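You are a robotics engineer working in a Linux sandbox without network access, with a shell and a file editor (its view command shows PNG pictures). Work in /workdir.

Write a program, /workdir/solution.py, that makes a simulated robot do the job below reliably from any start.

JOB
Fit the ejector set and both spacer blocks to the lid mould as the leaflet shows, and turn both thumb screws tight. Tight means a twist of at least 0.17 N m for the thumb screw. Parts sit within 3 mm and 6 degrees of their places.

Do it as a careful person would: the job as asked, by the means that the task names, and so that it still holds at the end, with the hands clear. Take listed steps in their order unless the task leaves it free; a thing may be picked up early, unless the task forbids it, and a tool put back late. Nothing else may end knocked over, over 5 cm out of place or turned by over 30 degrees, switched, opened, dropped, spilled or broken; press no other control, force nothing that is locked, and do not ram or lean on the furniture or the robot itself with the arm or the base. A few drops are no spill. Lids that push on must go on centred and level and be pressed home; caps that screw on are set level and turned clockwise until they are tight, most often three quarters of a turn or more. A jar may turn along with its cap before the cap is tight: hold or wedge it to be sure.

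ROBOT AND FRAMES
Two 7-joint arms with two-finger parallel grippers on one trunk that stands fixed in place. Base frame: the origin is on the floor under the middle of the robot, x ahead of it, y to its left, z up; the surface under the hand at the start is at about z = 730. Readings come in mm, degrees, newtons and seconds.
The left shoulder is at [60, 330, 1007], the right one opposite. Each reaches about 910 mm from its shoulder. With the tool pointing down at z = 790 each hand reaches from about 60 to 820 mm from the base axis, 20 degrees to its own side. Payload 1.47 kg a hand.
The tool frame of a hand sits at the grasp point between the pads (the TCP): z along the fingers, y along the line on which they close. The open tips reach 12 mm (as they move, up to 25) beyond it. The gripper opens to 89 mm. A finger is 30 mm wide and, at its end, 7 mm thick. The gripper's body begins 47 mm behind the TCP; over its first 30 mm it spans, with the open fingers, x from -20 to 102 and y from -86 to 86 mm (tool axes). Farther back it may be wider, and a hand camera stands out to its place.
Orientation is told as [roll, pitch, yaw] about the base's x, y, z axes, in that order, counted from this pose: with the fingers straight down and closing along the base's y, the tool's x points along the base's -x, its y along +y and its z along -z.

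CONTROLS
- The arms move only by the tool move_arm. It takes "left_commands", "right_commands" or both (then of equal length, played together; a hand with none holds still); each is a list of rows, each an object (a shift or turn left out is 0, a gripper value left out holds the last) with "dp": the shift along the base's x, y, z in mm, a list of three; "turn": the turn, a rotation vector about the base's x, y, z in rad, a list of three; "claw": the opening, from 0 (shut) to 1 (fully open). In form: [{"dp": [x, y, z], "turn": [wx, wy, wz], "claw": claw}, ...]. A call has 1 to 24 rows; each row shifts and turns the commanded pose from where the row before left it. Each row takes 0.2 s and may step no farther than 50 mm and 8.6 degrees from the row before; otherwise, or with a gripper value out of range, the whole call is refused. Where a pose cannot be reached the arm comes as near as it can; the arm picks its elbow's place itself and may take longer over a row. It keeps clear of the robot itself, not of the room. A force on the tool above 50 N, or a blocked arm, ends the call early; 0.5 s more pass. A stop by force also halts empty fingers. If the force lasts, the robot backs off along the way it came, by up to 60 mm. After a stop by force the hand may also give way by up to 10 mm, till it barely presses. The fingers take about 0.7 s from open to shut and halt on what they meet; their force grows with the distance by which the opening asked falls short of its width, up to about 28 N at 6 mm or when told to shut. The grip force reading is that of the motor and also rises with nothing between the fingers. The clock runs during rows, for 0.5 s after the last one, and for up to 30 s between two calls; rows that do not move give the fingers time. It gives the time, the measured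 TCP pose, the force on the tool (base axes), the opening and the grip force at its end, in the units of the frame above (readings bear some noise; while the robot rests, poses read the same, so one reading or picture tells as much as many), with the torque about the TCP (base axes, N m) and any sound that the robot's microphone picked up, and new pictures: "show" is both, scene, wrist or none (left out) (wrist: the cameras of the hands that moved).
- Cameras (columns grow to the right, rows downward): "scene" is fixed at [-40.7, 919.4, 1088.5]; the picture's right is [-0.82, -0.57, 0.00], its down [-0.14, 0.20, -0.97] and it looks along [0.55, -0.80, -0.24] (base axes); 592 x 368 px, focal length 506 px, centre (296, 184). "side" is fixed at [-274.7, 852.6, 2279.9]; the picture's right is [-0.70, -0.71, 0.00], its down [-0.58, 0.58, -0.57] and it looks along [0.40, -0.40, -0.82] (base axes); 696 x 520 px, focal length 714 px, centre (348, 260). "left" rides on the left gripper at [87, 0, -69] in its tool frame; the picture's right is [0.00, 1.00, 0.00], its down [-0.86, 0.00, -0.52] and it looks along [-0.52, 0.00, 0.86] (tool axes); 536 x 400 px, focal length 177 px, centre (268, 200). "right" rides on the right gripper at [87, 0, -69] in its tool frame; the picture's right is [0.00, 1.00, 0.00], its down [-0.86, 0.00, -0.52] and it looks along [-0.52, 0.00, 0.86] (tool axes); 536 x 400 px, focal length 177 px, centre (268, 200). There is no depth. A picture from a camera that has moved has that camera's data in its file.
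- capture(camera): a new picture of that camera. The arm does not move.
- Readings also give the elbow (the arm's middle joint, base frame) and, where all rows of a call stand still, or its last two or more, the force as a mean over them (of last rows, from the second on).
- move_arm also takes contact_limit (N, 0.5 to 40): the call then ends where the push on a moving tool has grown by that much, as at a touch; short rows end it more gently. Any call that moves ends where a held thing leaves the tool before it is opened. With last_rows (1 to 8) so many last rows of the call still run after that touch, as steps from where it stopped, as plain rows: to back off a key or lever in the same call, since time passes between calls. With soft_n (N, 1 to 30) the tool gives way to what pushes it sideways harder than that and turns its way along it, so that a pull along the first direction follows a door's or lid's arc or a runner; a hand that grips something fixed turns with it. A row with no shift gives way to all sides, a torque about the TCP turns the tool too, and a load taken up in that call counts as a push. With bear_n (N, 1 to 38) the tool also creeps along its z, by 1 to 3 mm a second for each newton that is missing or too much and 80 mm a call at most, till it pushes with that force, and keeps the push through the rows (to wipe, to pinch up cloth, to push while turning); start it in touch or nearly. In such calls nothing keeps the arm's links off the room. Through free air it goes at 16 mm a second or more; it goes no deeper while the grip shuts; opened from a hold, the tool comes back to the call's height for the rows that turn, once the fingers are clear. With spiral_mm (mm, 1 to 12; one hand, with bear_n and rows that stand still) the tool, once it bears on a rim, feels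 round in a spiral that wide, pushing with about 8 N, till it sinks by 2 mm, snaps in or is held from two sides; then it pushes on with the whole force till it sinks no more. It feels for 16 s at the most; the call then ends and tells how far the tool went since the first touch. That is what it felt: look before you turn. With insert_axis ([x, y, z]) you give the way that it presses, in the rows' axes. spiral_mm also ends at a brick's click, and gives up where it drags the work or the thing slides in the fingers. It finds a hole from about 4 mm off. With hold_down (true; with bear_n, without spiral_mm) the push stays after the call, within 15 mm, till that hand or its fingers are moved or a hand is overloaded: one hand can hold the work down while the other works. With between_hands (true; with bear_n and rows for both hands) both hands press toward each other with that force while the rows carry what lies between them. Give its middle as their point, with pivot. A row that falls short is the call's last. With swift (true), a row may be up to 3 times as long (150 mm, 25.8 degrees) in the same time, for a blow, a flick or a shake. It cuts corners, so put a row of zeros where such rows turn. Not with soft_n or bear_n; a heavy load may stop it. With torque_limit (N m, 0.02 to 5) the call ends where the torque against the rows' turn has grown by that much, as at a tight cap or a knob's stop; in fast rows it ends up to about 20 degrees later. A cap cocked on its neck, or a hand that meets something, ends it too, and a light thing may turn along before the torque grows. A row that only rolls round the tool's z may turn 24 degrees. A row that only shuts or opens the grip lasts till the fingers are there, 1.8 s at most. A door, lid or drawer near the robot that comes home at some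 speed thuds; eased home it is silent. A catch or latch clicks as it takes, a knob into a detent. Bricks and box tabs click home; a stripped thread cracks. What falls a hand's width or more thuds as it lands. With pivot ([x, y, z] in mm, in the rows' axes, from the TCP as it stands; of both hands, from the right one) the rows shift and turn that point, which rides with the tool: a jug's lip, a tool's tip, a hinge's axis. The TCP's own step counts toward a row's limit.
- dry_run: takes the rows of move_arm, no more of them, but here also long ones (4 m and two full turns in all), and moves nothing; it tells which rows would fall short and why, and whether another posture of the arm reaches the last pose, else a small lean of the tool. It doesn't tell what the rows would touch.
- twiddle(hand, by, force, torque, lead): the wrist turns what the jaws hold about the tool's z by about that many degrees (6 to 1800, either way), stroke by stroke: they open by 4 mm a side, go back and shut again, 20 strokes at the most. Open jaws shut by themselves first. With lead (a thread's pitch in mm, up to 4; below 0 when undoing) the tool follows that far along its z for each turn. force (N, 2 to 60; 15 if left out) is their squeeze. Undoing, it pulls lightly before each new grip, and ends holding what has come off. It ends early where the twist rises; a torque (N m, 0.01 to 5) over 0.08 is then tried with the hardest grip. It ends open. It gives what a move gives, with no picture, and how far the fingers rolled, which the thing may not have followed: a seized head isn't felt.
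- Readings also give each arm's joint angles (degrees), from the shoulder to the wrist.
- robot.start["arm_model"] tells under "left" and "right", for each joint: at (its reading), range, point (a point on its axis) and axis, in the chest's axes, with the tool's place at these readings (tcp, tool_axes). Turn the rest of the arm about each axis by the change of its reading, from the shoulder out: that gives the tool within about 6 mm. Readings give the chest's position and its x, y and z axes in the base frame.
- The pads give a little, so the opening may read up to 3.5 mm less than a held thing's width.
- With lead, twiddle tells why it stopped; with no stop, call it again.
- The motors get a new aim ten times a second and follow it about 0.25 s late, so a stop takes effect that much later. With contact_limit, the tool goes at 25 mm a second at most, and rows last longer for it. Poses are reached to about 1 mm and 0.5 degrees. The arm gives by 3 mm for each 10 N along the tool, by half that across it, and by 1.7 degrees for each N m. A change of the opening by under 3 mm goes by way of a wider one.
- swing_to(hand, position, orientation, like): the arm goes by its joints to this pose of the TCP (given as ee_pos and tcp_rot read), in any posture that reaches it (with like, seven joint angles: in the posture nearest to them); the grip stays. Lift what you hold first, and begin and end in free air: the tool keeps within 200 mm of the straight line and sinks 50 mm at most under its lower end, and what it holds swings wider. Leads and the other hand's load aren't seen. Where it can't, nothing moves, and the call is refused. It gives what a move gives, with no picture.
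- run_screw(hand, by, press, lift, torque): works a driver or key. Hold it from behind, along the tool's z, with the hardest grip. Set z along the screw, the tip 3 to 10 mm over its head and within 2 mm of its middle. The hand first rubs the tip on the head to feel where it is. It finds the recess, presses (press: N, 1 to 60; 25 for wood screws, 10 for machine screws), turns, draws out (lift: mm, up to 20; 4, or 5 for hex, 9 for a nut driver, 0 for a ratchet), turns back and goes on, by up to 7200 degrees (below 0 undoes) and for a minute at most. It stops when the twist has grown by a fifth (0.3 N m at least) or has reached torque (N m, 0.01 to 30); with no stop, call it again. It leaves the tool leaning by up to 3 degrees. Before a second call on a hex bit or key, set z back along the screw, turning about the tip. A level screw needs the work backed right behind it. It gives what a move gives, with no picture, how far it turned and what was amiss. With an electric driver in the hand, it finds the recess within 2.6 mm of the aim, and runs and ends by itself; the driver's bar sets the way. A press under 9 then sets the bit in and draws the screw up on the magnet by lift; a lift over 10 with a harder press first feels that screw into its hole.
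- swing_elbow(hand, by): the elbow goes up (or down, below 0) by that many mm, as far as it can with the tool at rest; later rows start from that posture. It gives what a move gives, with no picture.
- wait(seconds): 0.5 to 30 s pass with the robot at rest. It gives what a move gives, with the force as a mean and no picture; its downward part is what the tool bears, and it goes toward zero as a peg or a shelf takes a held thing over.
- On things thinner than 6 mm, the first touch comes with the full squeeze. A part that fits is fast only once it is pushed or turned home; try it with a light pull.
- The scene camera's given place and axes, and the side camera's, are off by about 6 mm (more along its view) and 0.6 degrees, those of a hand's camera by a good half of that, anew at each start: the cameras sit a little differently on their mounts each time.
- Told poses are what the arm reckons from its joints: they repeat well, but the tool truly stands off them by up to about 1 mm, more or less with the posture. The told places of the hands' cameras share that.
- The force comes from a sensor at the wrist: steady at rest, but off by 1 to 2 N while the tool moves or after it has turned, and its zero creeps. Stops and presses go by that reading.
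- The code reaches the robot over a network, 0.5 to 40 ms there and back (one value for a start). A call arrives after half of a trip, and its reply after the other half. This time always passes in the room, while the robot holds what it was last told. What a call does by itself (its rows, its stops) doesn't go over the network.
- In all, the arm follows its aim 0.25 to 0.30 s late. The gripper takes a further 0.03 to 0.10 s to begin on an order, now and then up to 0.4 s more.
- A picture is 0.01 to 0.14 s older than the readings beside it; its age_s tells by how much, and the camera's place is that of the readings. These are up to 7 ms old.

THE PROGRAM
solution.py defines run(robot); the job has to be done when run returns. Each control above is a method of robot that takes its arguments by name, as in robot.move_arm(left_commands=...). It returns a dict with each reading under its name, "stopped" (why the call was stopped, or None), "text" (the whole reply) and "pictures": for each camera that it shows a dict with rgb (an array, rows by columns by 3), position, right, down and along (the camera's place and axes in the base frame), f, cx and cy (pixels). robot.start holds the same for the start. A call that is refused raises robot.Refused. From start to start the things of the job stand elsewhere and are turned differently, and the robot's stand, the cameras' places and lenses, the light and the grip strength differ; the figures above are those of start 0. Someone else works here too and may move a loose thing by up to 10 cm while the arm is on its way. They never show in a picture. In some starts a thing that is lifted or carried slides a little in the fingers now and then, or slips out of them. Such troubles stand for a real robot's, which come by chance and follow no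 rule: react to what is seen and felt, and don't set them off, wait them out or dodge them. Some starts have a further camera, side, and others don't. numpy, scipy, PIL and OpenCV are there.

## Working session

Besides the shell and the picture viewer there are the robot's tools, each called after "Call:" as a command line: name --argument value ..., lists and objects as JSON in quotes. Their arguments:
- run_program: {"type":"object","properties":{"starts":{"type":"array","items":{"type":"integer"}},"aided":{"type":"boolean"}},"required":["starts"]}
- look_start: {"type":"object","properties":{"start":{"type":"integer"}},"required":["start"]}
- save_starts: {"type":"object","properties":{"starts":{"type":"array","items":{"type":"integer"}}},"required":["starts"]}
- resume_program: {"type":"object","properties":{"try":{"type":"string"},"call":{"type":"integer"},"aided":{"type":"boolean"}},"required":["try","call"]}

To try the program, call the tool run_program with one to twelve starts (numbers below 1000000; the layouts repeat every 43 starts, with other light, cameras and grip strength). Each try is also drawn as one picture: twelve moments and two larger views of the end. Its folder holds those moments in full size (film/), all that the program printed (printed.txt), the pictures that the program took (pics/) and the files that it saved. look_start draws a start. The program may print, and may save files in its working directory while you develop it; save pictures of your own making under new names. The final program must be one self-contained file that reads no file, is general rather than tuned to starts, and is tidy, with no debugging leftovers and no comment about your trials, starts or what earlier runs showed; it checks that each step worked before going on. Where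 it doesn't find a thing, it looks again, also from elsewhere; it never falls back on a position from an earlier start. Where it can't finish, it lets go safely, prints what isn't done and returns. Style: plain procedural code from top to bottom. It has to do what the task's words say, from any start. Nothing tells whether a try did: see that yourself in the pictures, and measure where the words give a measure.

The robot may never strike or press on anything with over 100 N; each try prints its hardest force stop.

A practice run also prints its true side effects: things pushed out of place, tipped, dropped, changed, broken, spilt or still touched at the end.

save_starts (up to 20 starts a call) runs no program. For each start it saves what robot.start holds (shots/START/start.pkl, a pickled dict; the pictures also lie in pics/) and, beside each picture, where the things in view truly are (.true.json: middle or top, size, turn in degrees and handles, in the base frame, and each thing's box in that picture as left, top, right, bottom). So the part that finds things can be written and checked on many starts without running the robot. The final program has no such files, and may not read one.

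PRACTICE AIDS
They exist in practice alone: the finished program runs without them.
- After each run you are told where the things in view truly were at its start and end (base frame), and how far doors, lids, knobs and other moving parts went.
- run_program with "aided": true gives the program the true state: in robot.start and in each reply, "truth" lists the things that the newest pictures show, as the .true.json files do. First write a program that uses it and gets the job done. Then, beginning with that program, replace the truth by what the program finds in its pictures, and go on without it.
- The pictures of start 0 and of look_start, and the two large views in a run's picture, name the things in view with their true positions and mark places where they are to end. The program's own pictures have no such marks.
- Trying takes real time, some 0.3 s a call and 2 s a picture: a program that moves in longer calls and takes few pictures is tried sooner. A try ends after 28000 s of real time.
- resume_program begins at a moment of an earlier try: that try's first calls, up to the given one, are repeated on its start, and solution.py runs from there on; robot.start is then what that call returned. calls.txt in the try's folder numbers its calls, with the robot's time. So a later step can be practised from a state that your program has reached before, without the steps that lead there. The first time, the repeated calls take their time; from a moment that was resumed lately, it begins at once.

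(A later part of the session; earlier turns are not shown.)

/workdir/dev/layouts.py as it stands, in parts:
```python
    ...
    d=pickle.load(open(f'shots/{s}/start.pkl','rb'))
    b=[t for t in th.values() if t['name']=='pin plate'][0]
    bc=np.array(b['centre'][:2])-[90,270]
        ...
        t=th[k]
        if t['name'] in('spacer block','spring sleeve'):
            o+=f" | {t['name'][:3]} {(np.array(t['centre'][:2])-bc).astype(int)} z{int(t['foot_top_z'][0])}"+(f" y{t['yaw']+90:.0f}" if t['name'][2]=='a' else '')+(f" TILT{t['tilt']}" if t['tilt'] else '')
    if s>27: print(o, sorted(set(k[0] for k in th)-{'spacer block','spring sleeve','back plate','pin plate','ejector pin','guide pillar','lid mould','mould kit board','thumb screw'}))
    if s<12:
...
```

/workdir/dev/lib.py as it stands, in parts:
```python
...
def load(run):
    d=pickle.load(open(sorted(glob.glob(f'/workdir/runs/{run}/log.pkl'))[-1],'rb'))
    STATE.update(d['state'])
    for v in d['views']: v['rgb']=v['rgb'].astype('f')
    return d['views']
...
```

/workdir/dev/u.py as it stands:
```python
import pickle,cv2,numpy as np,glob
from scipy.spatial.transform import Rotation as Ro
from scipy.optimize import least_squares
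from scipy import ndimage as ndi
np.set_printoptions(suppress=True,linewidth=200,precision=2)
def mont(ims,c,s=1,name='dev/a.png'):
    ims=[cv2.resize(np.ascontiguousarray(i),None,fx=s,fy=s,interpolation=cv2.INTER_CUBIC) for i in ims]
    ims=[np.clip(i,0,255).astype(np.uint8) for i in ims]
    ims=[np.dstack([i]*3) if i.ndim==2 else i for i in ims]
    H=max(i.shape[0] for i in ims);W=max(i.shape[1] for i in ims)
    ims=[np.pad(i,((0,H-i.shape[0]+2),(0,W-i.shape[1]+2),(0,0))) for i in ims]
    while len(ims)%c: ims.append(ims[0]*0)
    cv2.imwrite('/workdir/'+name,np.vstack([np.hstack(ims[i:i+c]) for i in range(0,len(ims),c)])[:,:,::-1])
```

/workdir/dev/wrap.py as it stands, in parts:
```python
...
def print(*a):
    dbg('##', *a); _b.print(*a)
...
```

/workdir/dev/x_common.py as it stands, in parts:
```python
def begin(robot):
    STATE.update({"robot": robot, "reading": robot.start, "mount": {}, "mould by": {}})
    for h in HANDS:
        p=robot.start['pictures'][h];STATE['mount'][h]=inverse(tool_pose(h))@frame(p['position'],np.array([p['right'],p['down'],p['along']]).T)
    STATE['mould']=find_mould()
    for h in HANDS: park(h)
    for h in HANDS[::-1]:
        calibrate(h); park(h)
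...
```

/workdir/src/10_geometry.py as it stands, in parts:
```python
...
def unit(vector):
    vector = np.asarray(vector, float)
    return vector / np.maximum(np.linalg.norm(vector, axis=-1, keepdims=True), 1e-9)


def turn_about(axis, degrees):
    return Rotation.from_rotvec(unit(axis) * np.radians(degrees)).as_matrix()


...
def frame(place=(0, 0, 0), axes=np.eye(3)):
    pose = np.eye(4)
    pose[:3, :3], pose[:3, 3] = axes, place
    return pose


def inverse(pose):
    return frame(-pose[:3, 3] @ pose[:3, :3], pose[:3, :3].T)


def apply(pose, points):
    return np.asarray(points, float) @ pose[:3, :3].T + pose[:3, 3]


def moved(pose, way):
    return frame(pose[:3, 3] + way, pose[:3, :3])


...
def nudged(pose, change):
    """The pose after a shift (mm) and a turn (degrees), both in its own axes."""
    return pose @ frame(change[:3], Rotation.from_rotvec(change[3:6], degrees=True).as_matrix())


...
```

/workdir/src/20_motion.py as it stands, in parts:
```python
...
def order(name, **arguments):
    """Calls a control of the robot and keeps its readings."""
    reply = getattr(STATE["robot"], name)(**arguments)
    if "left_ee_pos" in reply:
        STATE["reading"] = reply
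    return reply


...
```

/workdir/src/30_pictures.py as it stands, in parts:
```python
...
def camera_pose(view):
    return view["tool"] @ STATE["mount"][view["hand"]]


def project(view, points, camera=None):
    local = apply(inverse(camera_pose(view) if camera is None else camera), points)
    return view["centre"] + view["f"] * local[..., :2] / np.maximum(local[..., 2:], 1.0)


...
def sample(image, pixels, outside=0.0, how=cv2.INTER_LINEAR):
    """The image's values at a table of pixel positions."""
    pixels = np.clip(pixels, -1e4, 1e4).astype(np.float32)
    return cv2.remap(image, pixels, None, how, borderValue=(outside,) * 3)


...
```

View /workdir/dev/a.png

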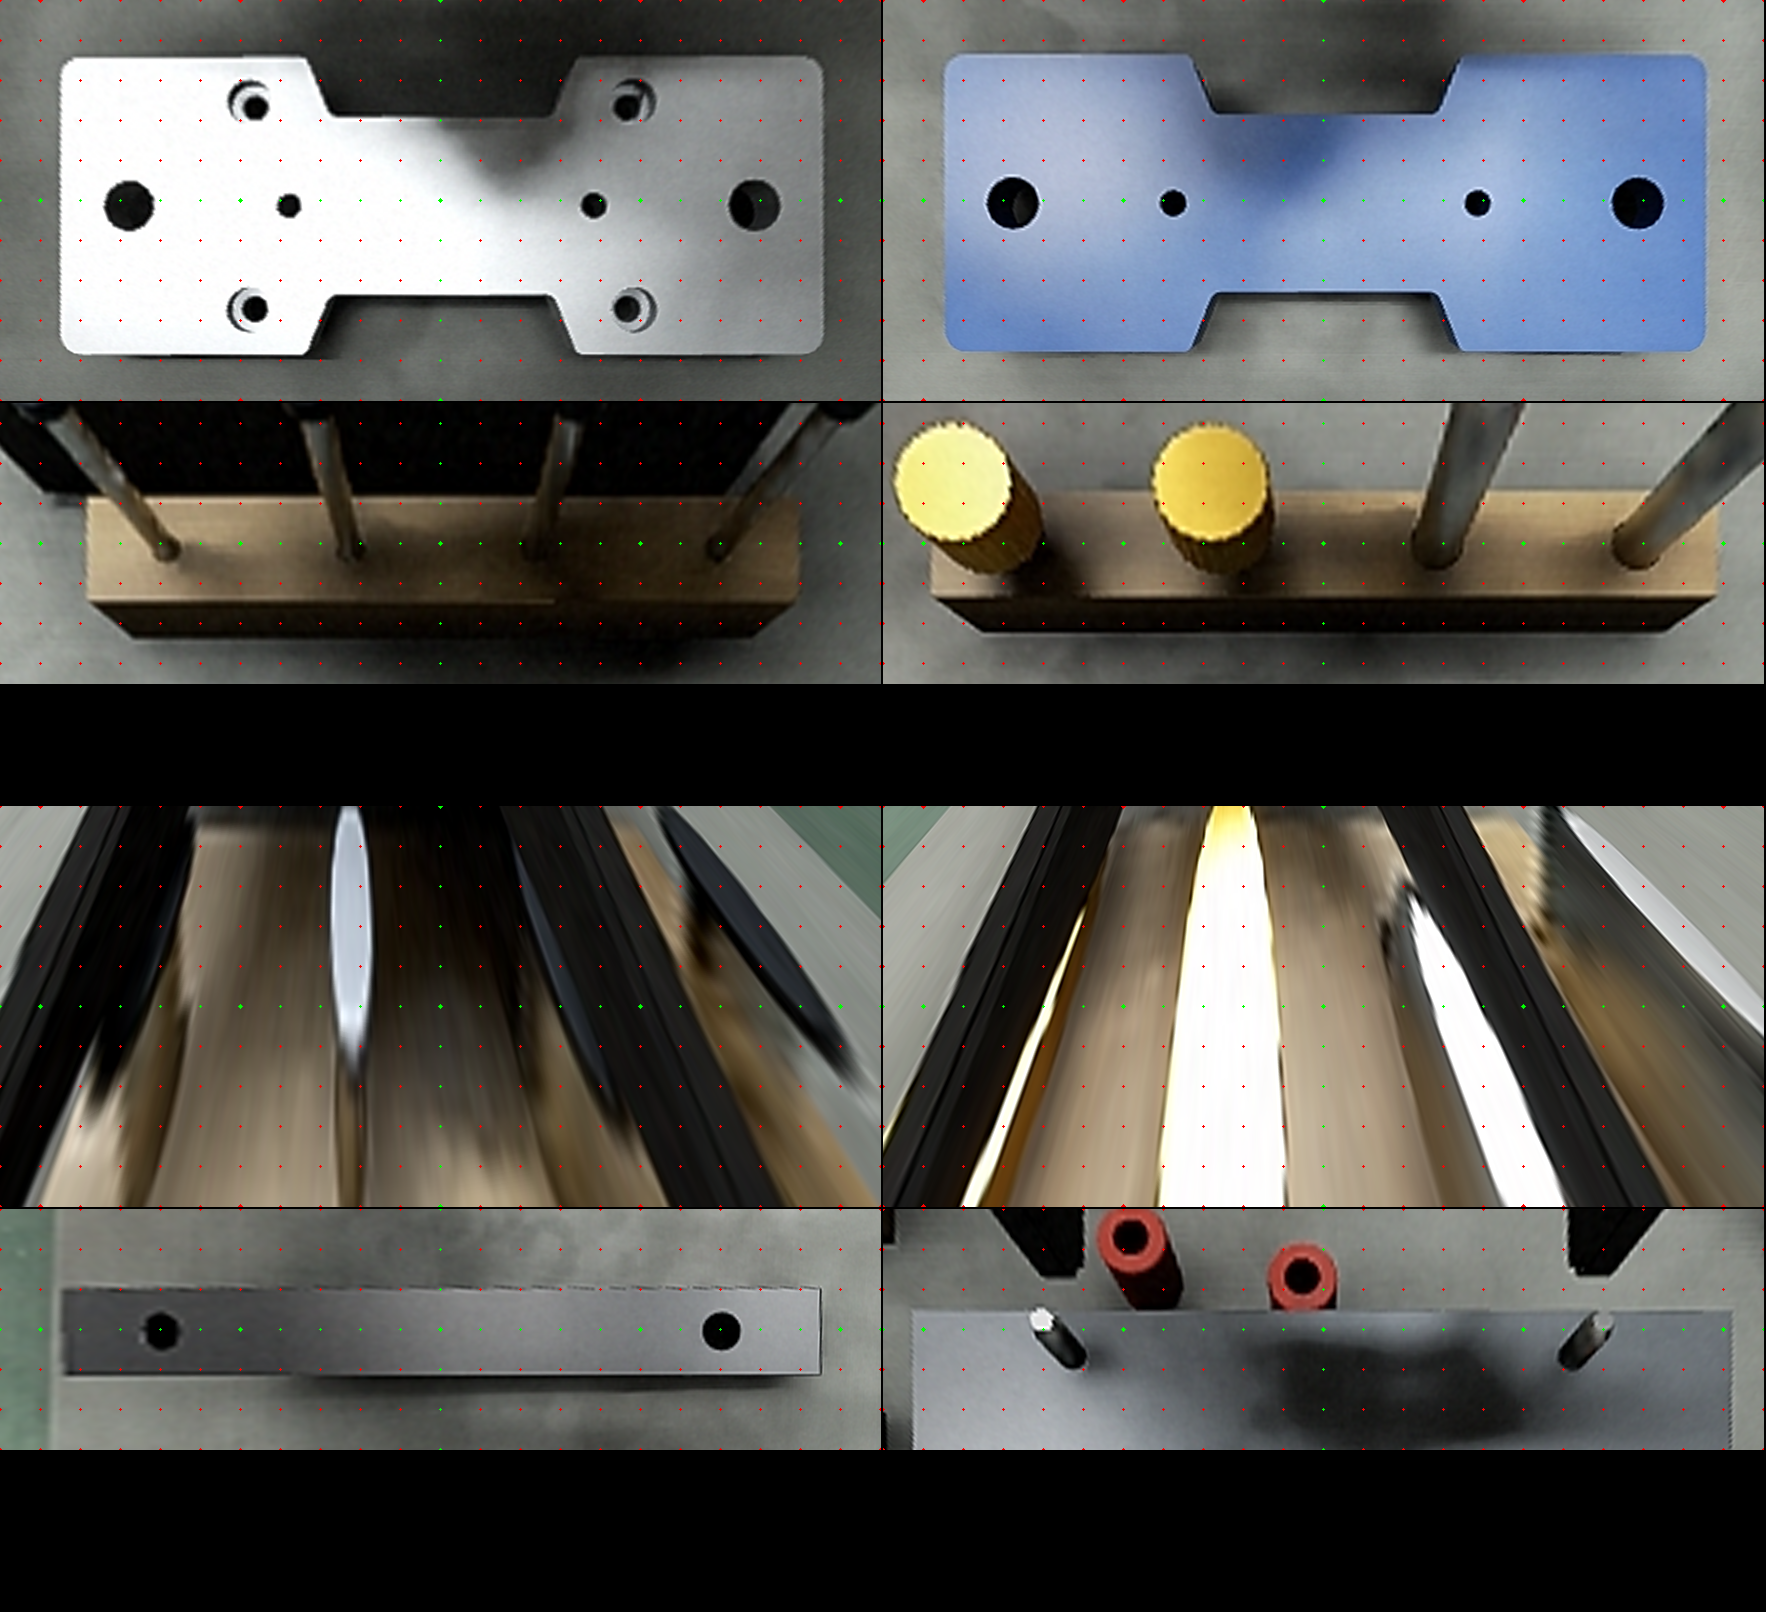

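View /workdir/dev/b.png

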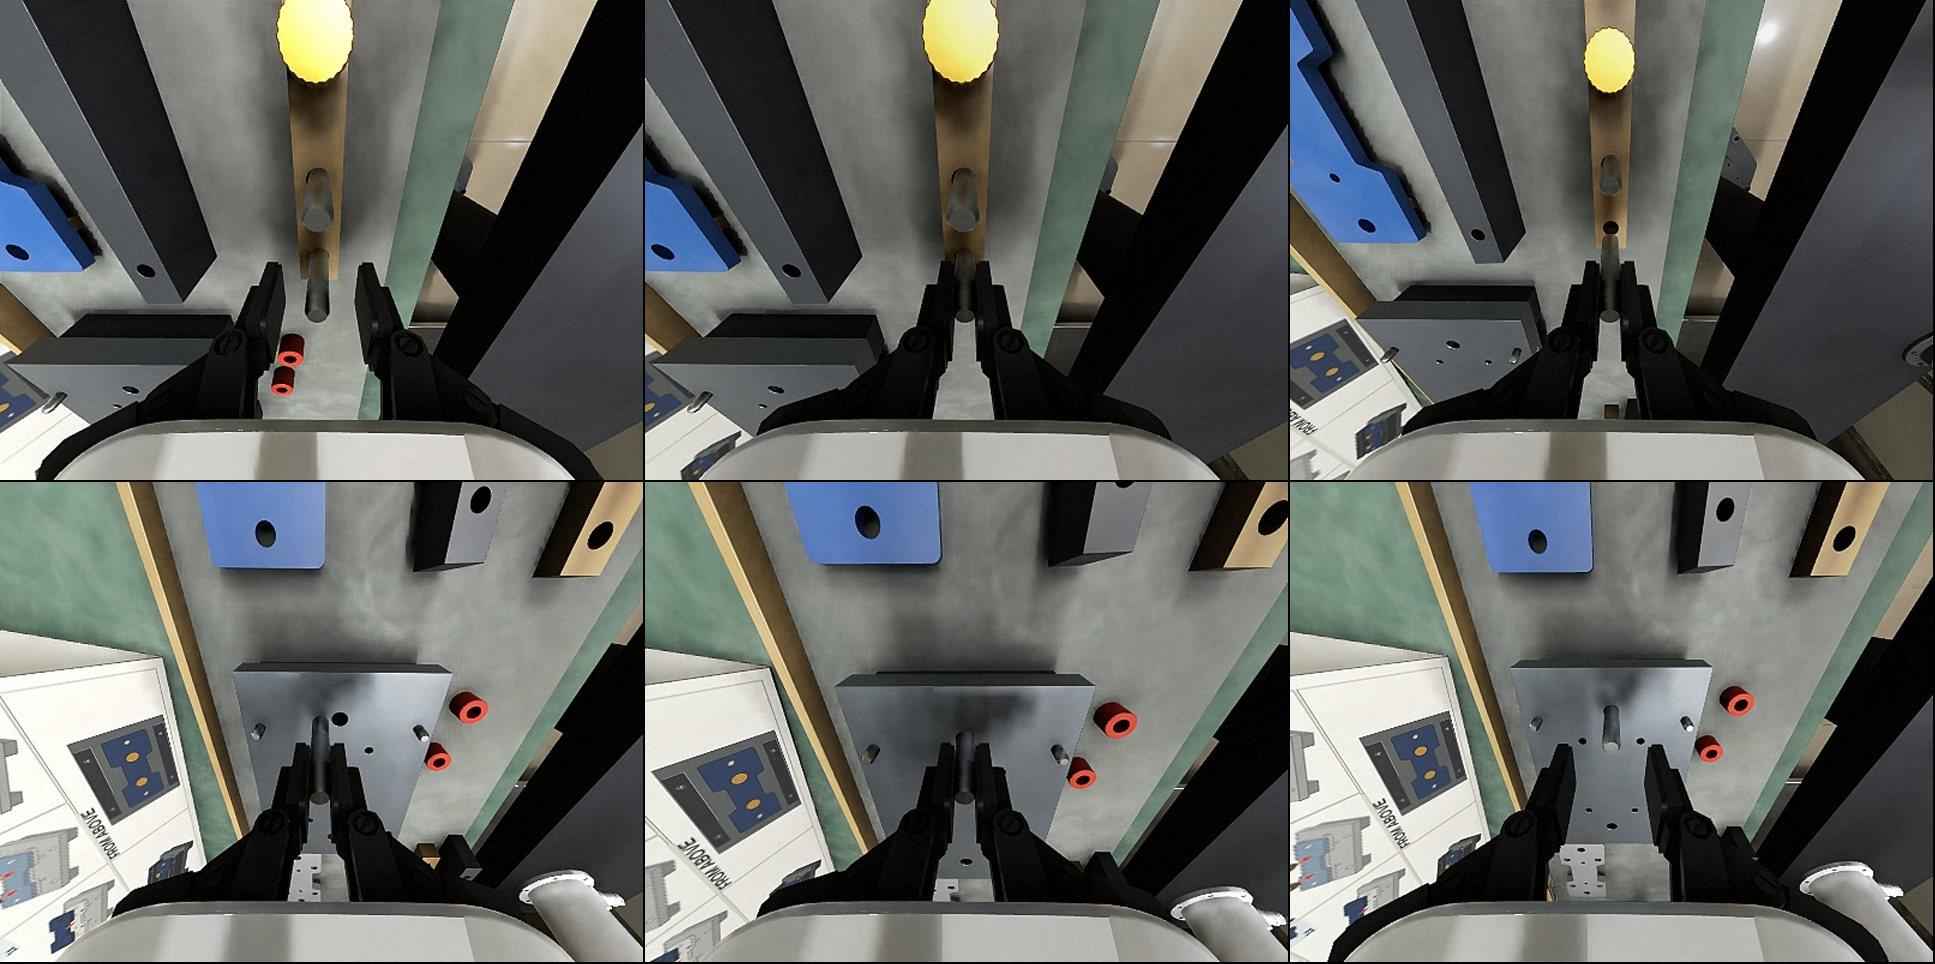

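```bash
cd /workdir && cat > src/00_head.py <<'E'
"""Fits the ejector set and both spacer blocks to the lid mould, in the leaflet's order.

Lengths are in mm and angles in degrees. Poses are 4 x 4 matrices in the base frame unless named
otherwise. The mould's frame lies in the middle of its foot, x away from the robot and y along it.
A part's frame lies in the middle of its underside, as the part stands when it is fitted.
"""

import cv2
import numpy as np
from scipy import ndimage
from scipy.optimize import least_squares
from scipy.spatial.transform import Rotation

# ---------------------------------------------------------------- the robot

UP = np.array([0.0, 0.0, 1.0])
POINTING_DOWN = np.diag([-1.0, 1.0, -1.0])
HANDS = ("left", "right")
SHOULDER = {"left": np.array([60.0, 330.0, 1007.0]), "right": np.array([60.0, -330.0, 1007.0])}
WRIST_BEHIND_TCP = 247.0
WRIST_REACH = (215.0, 714.0)
FULL_OPENING = 89.0
HALF_FINGER = 15.0

# ---------------------------------------------------------------- the kit

TABLE_Z = 730.0
BOARD_THICKNESS = 12.0
MOULD_TOP = 52.0
PILLAR_SPOTS = [(0, 78), (0, -78)]
PIN_SPOTS = [(26, -48), (26, 48), (-26, -48), (-26, 48)]
SCREW_SPOTS = [(0, 38), (0, -38)]
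SPACER_SPOTS = [(62, 0), (-62, 0)]
DOWEL_SPOTS = [(0, 70), (0, -70)]
MOULD_HOLES = [(*spot, 6.3) for spot in PILLAR_SPOTS] + [(*spot, 3.5) for spot in PIN_SPOTS]

# Solids are (round or not, x, y, half size in x, half size in y, lowest z, highest z).
FIXTURES = [
    (False, 100, 0, 345, 590, -50, -BOARD_THICKNESS),                       # table
    (False, -40, 0, 170, 440, -BOARD_THICKNESS, 0),                         # board
    (False, 125, 0, 5, 440, 0, 24),                                         # its rail
    (False, 0, 0, 75, 115, 0, MOULD_TOP),                                   # mould
    (False, -155, 270, 13, 89, 0, 22),                                      # rack of the pins
    (False, -155, -270, 13, 98, 0, 22),                                     # rack of pillars and screws
    *[(True, x, y, 4, 4, MOULD_TOP, 65) for x, _ in SPACER_SPOTS for _, y in DOWEL_SPOTS],
]
LEAFLET = [(False, 260 + 18 * step, 0, 100, 300, -12, 18 + 30 * step) for step in range(9)]

PLATE_RIM = [(37, 33), (37, 92), (34, 95), (-34, 95), (-37, 92), (-37, 33), (-22, 27.5), (-22, -27.5),
             (-37, -33), (-37, -92), (-34, -95), (34, -95), (37, -92), (37, -33), (22, -27.5), (22, 27.5)]
PLATE_SOLIDS = [(False, 0, 63, 37, 32, 0, 10), (False, 0, -63, 37, 32, 0, 10), (False, 0, 0, 22, 31, 0, 10)]
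PLATE_HOLES = [(*spot, 6.4) for spot in PILLAR_SPOTS] + [(*spot, 3.2) for spot in SCREW_SPOTS]

# homes: where the kit keeps such parts.  spots, level: where they belong.
# travel: the way down from first meeting their counterpart.  mates: their points that must line up.
# width: between the fingers.  bites: how far the finger tips reach down past the top, best first.
PARTS = {
    "guide pillar": {
        "solids": [(True, 0, 0, 6, 6, 0, 70)], "height": 70, "holes": [], "either end up": True,
        "homes": [(-155, -192, 0), (-155, -242, 0)], "spots": PILLAR_SPOTS, "level": 30,
        "travel": 22, "mates": [(0, 0)], "width": 12, "bites": [24, 18]},
    "spring sleeve": {
        "solids": [(True, 0, 0, 12.5, 12.5, 0, 20)], "height": 20, "holes": [(0, 0, 6.6)], "either end up": True,
        "homes": [], "spots": PILLAR_SPOTS, "level": 52,
        "travel": 48, "mates": [(0, 0)], "width": 25, "bites": [16, 11, 6]},
    "pin plate": {
        "solids": PLATE_SOLIDS, "rim": PLATE_RIM, "height": 10, "either end up": False,
        "holes": PLATE_HOLES + [(*spot, 5.4) for spot in PIN_SPOTS],
        "homes": [(50, 270, 9)], "spots": [(0, 0)], "level": 72,
        "travel": 28, "mates": PILLAR_SPOTS, "width": 44, "bites": [14, 8]},
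    "ejector pin": {
        "solids": [(True, 0, 0, 3, 3, 0, 68), (True, 0, 0, 5, 5, 68, 72)], "height": 72, "holes": [],
        "either end up": False,
        "homes": [(-155, y, 0) for y in (201, 247, 293, 339)], "spots": PIN_SPOTS, "level": 10,
        "travel": 68, "mates": [(0, 0)], "width": 10, "bites": [10]},
    "back plate": {
        "solids": PLATE_SOLIDS, "rim": PLATE_RIM, "height": 10, "holes": PLATE_HOLES, "either end up": False,
        "homes": [(50, -270, 9)], "spots": [(0, 0)], "level": 82,
        "travel": 18, "mates": PILLAR_SPOTS, "width": 44, "bites": [9]},
    "thumb screw": {
        "solids": [(True, 0, 0, 3, 3, 0, 15), (True, 0, 0, 5.5, 5.5, 15, 22), (True, 0, 0, 12.3, 12.3, 22, 38)],
        "height": 38, "holes": [], "either end up": False,
        "homes": [(-155, -294, 7), (-155, -348, 7)], "spots": SCREW_SPOTS, "level": 82,
        "travel": 10, "mates": [(0, 0)], "width": 25, "bites": [17]},
    "spacer block": {
        "solids": [(False, 0, 0, 11, 95, 0, 48)], "rim": [(11, 95), (-11, 95), (-11, -95), (11, -95)],
        "height": 48, "holes": [(*spot, 4.6) for spot in DOWEL_SPOTS], "either end up": True,
        "homes": [], "spots": SPACER_SPOTS, "level": 52,
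        "travel": 13, "mates": DOWEL_SPOTS, "width": 22, "bites": [24, 17, 12]},
}

STATE = {}


class Trouble(Exception):
    """A step did not work out."""


E
cat > src/15_shapes.py <<'E'
# ---------------------------------------------------------------- shapes

def solid_distance(solid, points):
    """Distance from points to a solid, below 0 inside it."""
    is_round, x, y, half_x, half_y, low, high = solid
    offset = points - [x, y, (low + high) / 2]
    beyond = np.abs(offset) - [half_x, half_y, (high - low) / 2]
    if is_round:
        beyond = np.stack([np.hypot(offset[..., 0], offset[..., 1]) - half_x, beyond[..., 2]], -1)
    return np.linalg.norm(np.maximum(beyond, 0), axis=-1) + np.minimum(beyond.max(-1), 0)


def distance_to(bodies, points, limit=25.0):
    """Distance, up to a limit, from points to the nearest of some (pose, solids)."""
    distance = np.full(points.shape[:-1], limit)
    for pose, solids in bodies:
        local = apply(inverse(pose), points)
        for solid in solids:
            near = ((np.abs(local[..., 0] - solid[1]) < solid[3] + limit)
                    & (np.abs(local[..., 1] - solid[2]) < solid[4] + limit) & (local[..., 2] < solid[6] + limit))
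            if near.any():
                distance[near] = np.minimum(distance[near], solid_distance(solid, local[near]))
    return distance


def surroundings(without=None):
    """The fixtures and all parts whose place is known, but for one, as (pose, solids)."""
    return [(STATE["mould"], FIXTURES)] + [(part["pose"], PARTS[part["kind"]]["solids"]) for part in STATE["parts"]
                                           if part is not without and part["pose"] is not None]


def skin(solids, spacing):
    """Points all over the surfaces of some solids."""
    clouds = []
    for is_round, x, y, half_x, half_y, low, high in solids:
        half = np.array([half_x, half_y, (high - low) / 2])
        cube = np.stack(np.meshgrid(*[np.linspace(-1, 1, int(2 * h / spacing) + 2) for h in half]), -1).reshape(-1, 3)
        cube = cube[np.abs(cube).max(1) == 1]
        if is_round:
            cube[:, :2] = unit(cube[:, :2]) * np.abs(cube[:, :2]).max(1, keepdims=True)
        clouds.append(cube * half + [x, y, (low + high) / 2])
    return np.concatenate(clouds)


def finger_reach(opening):
    """How far the finger tips stand out beyond the TCP; they swing on links of 55 mm."""
    return np.sqrt(55.0 ** 2 - (opening / 2 - 8.9) ** 2) - 30.0


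def gripper_solids(opening):
    tip = finger_reach(opening)
    solids = [(False, 0, 0, 20, 50, -77, -47), (False, 84, 0, 18, 24, -95, -47),
              (False, 55, 0, 25, 12, -130, -80), (False, 0, 0, 40, 62, -130, -77), (True, 0, 0, 48, 48, -230, -130)]
    for side in (1, -1):
        for thickness, half_width, start, end in ((7.5, HALF_FINGER, 0, 20), (15, HALF_FINGER, 20, 44), (38, 18, 44, 100)):
            solids.append((False, 0, side * (opening + thickness) / 2, half_width, thickness / 2, tip - end, tip - start))
    return solids


def clearance(tool, opening, bodies):
    """The least distance between a gripper and some bodies."""
    clouds = STATE.setdefault("gripper skins", {})
    if opening not in clouds:
        clouds[opening] = skin(gripper_solids(opening), 6.0)
    points = apply(tool, clouds[opening])
    low = points[:, 2] < tool[2, 3] + 110
    return distance_to(bodies + [(STATE["mould"], LEAFLET)], points[low], 12.0).min()


def is_round(kind):
    return "rim" not in PARTS[kind]


def middle_of(kind, pose):
    return apply(pose, UP * PARTS[kind]["height"] / 2)


def straight_edge(start, end, spacing=2.5):
    start, end = np.array(start, float), np.array(end, float)
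    count = int(np.linalg.norm(end - start) / spacing) + 1
    shares = (np.arange(count)[:, None] + 0.5) / count
    return np.hstack([start + shares * (end - start), np.tile(unit(end - start), (count, 1))])


def round_edge(x, y, z, radius, spacing=1.3):
    angles = np.linspace(0, 2 * np.pi, int(2 * np.pi * radius / spacing), endpoint=False)
    cos, sin = np.cos(angles), np.sin(angles)
    return np.stack([x + radius * cos, y + radius * sin, z + 0 * cos, -sin, cos, 0 * cos], 1)


def outline(kind, pose, eye, others=()):
    """Points, and the edge's direction at them, along a part's edges as seen from an eye."""
    shape, eye = PARTS[kind], apply(inverse(pose), eye)
    edges = [round_edge(x, y, z, radius) for x, y, radius in shape["holes"] for z in (0, shape["height"])]
    if is_round(kind):
        for _, _, _, radius, _, low, high in shape["solids"]:
            edges += [round_edge(0, 0, z, radius) for z in (low, high)]
            if np.hypot(*eye[:2]) > 1.5 * radius:
                for side in (1, -1):
                    angle = np.arctan2(eye[1], eye[0]) + side * np.arccos(radius / np.hypot(*eye[:2]))
                    x, y = radius * np.cos(angle), radius * np.sin(angle)
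                    edges.append(straight_edge((x, y, low), (x, y, high)))
    else:
        for a, b in zip(shape["rim"], np.roll(shape["rim"], 1, 0)):
            edges += [straight_edge((*a, z), (*b, z), 4.0) for z in (0, shape["height"])]
            if shape["height"] > 20:
                edges.append(straight_edge((*a, 0), (*a, shape["height"]), 4.0))
    edges = np.concatenate(edges)
    rays = edges[:, None, :3] + unit(eye - edges[:, None, :3]) * np.geomspace(1, 60, 14)[:, None]
    seen = distance_to([(frame(), shape["solids"])], rays, 1.0).min(1) > -0.25
    seen &= distance_to(others, apply(pose, rays), 1.0).min(1) > -1.5
    return edges[seen, :3], edges[seen, 3:]


E
cat > src/35_fitting.py <<'E'
# ---------------------------------------------------------------- matching parts to pictures

def free_mask(view):
    """1 where a picture is not covered by the hand that took it."""
    if "free" not in view:
        free = np.zeros(view["rgb"].shape[:2], np.uint8)
        free[2:-2, 2:-2] = 1
        mount = STATE["mount"][view["hand"]]
        for solid in gripper_solids(view["opening"]):
            if solid[1] == 0 and solid[6] > -100:
                corners = project(view, skin([solid], 500.0), mount)
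                cv2.fillConvexPoly(free, cv2.convexHull(np.round(corners).astype(np.int32)), 0)
        view["free"] = cv2.erode(free, np.ones((3, 3), np.uint8)).astype(np.float32)
    return view["free"]


def in_picture(view, poses, points, directions):
    """Pixels of edge points, the unit normals of the edges there, and which are in sight, for many poses."""
    world = points @ poses[:, :3, :3].transpose(0, 2, 1) + poses[:, None, :3, 3]
    pixels = project(view, world)
    along = unit(project(view, world + 0.1 * directions @ poses[:, :3, :3].transpose(0, 2, 1)) - pixels)
    return pixels, along[..., ::-1] * [1, -1], sample(free_mask(view), pixels) > 0.99


def edge_match(views, kind, poses, others=()):
    """How well, from 0 to 1, the pictures show a part's edges at each of some poses close to the first."""
    poses = np.array(poses)
    total, count = np.zeros(len(poses)), np.zeros(len(poses))
    for view in views:
        if "slopes" not in view:
            shade = np.log(view["rgb"] + 25)
            du, dv = (ndimage.gaussian_filter(shade, (1, 1, 0), order) for order in ((0, 1, 0), (1, 0, 0)))
            view["slopes"] = np.dstack([(du * du).mean(2), (du * dv).mean(2), (dv * dv).mean(2)])
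        points, directions = outline(kind, poses[0], camera_pose(view)[:3, 3], others)
        if len(points) == 0:
            continue
        pixels, normals, seen = in_picture(view, poses, points, directions)
        uu, uv, vv = np.moveaxis(sample(view["slopes"], pixels), 2, 0)
        across = uu * normals[..., 0] ** 2 + 2 * uv * normals[..., 0] * normals[..., 1] + vv * normals[..., 1] ** 2
        strength = np.maximum(np.sqrt(np.abs(across)) - 1.5 * np.sqrt(np.abs(uu + vv - across)), 0)
        total += (strength / (strength + 0.025) * seen).sum(1)
        count += seen.sum(1)
    return total / np.maximum(count, max(0.8 * count.max(), 15))


def nearest_edges(view, pixels, normals, reach):
    """How far along each normal the picture's edge lies, and how clear it is, from 0 to 1."""
    steps = np.arange(-reach - 1.5, reach + 1.6, 0.25)
    lines = pixels[:, None] + normals[:, None] * steps[:, None]
    sideways = normals[:, None, ::-1] * [1, -1]
    colours = np.mean([sample(view["rgb"], lines + side * sideways, how=cv2.INTER_CUBIC) for side in (-0.8, 0, 0.8)], 0)
    slope = np.linalg.norm(ndimage.gaussian_filter1d(colours, 2.0, axis=1, order=1), axis=2) * 4 / np.sqrt(3)
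    peaks = (slope >= np.roll(slope, 1, 1)) & (slope > np.roll(slope, -1, 1)) & (np.abs(steps) <= reach)
    contrast = slope / (colours.mean(2) + 25)
    clear = peaks * contrast ** 2 / (contrast ** 2 + 0.05 ** 2)
    best = np.clip((clear * contrast ** 0.25 * np.exp(-(steps / reach) ** 2)).argmax(1), 1, len(steps) - 2)
    rows = np.arange(len(best))
    before, at, after = (slope[rows, best + step] for step in (-1, 0, 1))
    return steps[best] + 0.125 * (after - before) / np.maximum(2 * at - before - after, 1e-3), clear[rows, best]


def refine(views, kind, start, freedom, others=(), reaches=(3.0, 2.0, 1.5, 1.5), about=None):
    """Draws a part's pose onto the edges in some pictures.

    freedom tells how far it may be off along and about the axes of the pose `about`.
    """
    about = frame(middle_of(kind, start)) if about is None else about
    relative = inverse(about) @ start

    def pose_for(x):
        return nudged(about, x * freedom) @ relative

    def misfit(x, matches):
        pose = pose_for(x)
        gaps = [(((project(view, apply(pose, points)) - pixels) * normals).sum(1), clear)
                for view, points, pixels, normals, clear in matches]
        return np.concatenate([x] + [0.6 * clear * np.sign(gap) * np.sqrt(np.log1p((gap / 0.6) ** 2)) for gap, clear in gaps])

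    x = np.zeros(6)
    for reach in reaches:
        matches, pose = [], pose_for(x)
        for view in views:
            points, directions = outline(kind, pose, camera_pose(view)[:3, 3], others)
            if len(points):
                pixels, normals, seen = (a[0] for a in in_picture(view, pose[None], points, directions))
                gap, clear = nearest_edges(view, pixels, normals, reach)
                matches.append((view, points, pixels + gap[:, None] * normals, normals, clear * seen))
        x = least_squares(misfit, x, args=(matches,), max_nfev=12).x
    return pose_for(x)


def spread(pose, first, second, reach, step):
    """The pose, then copies of it shifted over a disc spanned by two directions."""
    steps = np.arange(-round(reach / step), round(reach / step) + 1) * step
    offsets = sorted(((a, b) for a in steps for b in steps if np.hypot(a, b) <= reach + 1e-6), key=lambda o: np.hypot(*o))
    poses = np.tile(pose, (len(offsets), 1, 1))
    poses[:, :3, 3] += np.array(offsets) @ np.array([first, second], float)
    return poses


def best_shift(views, kind, guesses, reach, step, others=(), plane=((1, 0, 0), (0, 1, 0))):
    """For each guess the shifted copy that matches best, as (match, pose), best first."""
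    results = []
    for guess in guesses:
        poses = spread(guess, *plane, reach, step)
        match = edge_match(views, kind, poses, others)
        results.append((match.max(), poses[match.argmax()]))
    return sorted(results, key=lambda result: -result[0])


E
cat >> dev/lib.py <<'E'
def overlay(v,items,s=3,pad=25,others=(),gain=1,size=None):
    px=[]
    for kind,pose,col in items:
        pts,_=outline(kind,pose,camera_pose(v)[:3,3],others);px.append((project(v,apply(pose,pts)),col))
    a=np.concatenate([p for p,c in px]);lo=np.clip(a.min(0)-pad,0,[500,370]).astype(int);hi=np.clip(a.max(0)+pad,lo+20,[536,400]).astype(int)
    if size: s=size/max(hi-lo)
    im=np.clip(255*(v['rgb'][lo[1]:hi[1],lo[0]:hi[0]]/255)**(1/gain),0,255).astype(np.uint8)
    im=cv2.resize(im,None,fx=s,fy=s,interpolation=cv2.INTER_CUBIC)
    for p,c in px:
        ok=sample(free_mask(v),p[None])[0]>.99
        for q in p[ok]: cv2.circle(im,tuple(np.round((q-lo+.5)*s-.5).astype(int).tolist()),1,c,-1)
    return im
def label(im,t):
    im=np.ascontiguousarray(np.clip(im,0,255).astype(np.uint8));cv2.putText(im,str(t),(3,14),0,.5,(0,0,0),3);cv2.putText(im,str(t),(3,14),0,.5,(255,255,0),1);return im
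G,Rd,Cy=(0,255,0),(255,0,0),(0,255,255)
E
cat > dev/t.py <<'E'
exec(open('/workdir/dev/lib.py').read())
import time
V=load('007_start21');STATE['parts']=[]
L,R=STATE['mould by']['left'],STATE['mould by']['right']
ims=[]
for vs,kind,p in (([18],'pin plate',L@frame([50,270,9])),([25],'back plate',R@frame([50,-270,9])),([27,28],'spacer block',R@frame([-60,-270,0],turn_about(UP,2))),
  ([24],'ejector pin',L@frame([-155,247,0])),([22,23],'ejector pin',L@frame([-155,293,0])),([29,30],'thumb screw',R@frame([-155,-294,7])),([30],'guide pillar',R@frame([-155,-242,0])),([39],'spring sleeve',frame([372,-63,742])),([39],'guide pillar',R@frame([0,-78,30])),([35],'guide pillar',moved(frame(V[35]['tool'][:3,3]),-70*UP))):
    vs=[V[i] for i in vs];t=time.time()
    m,q=best_shift(vs,kind,[p],6,1,surroundings())[0];t1=time.time()
    r=refine(vs,kind,q,[2,2,1,.5,.5,2],surroundings())
    print(kind,round(m,2),q[:3,3]-p[:3,3],r[:3,3]-p[:3,3],edge_match(vs,kind,[r],surroundings()),round(t1-t,2),round(time.time()-t1,2))
    ims.append(overlay(vs[0],[(kind,r,G)],size=400,others=surroundings()))
for i in (31,32,35):
    im=(255*(V[i]['rgb']/255)**.5).astype(np.uint8);m=free_mask(V[i]);im[(m>0)&(cv2.erode(m,None)==0)]=G;ims.append(im[150:,68:468])
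mont(ims,5)
E
python3 dev/t.py
```

```text
pin plate 0.83 [1. 0. 0.] [1.45 0.21 0.46] [0.86] 0.04 0.04
back plate 0.81 [1. 0. 0.] [0.69 0.51 0.24] [0.84] 0.03 0.04
spacer block 0.8 [1. 0. 0.] [0.81 0.29 0.15] [0.8] 0.05 0.06
ejector pin 0.6 [0. 0. 0.] [ 0.4   1.   -0.43] [0.6] 0.03 0.03
ejector pin 0.44 [1. 1. 0.] [ 1.03  0.46 -0.15] [0.44] 0.05 0.04
thumb screw 0.74 [0. 0. 0.] [ 0.21  0.09 -0.24] [0.74] 0.05 0.04
guide pillar 0.7 [1. 0. 0.] [ 1.34 -0.11 -0.49] [0.71] 0.0 0.02
spring sleeve 0.84 [ 0. -1.  0.] [-0.87 -0.29 -0.76] [0.84] 0.03 0.02
guide pillar 0.65 [ 0. -3.  0.] [ 0.11 -2.54 -0.35] [0.65] 0.0 0.02
guide pillar 0.61 [1. 0. 0.] [0.16 0.73 0.5 ] [0.63] 0.03 0.02
```

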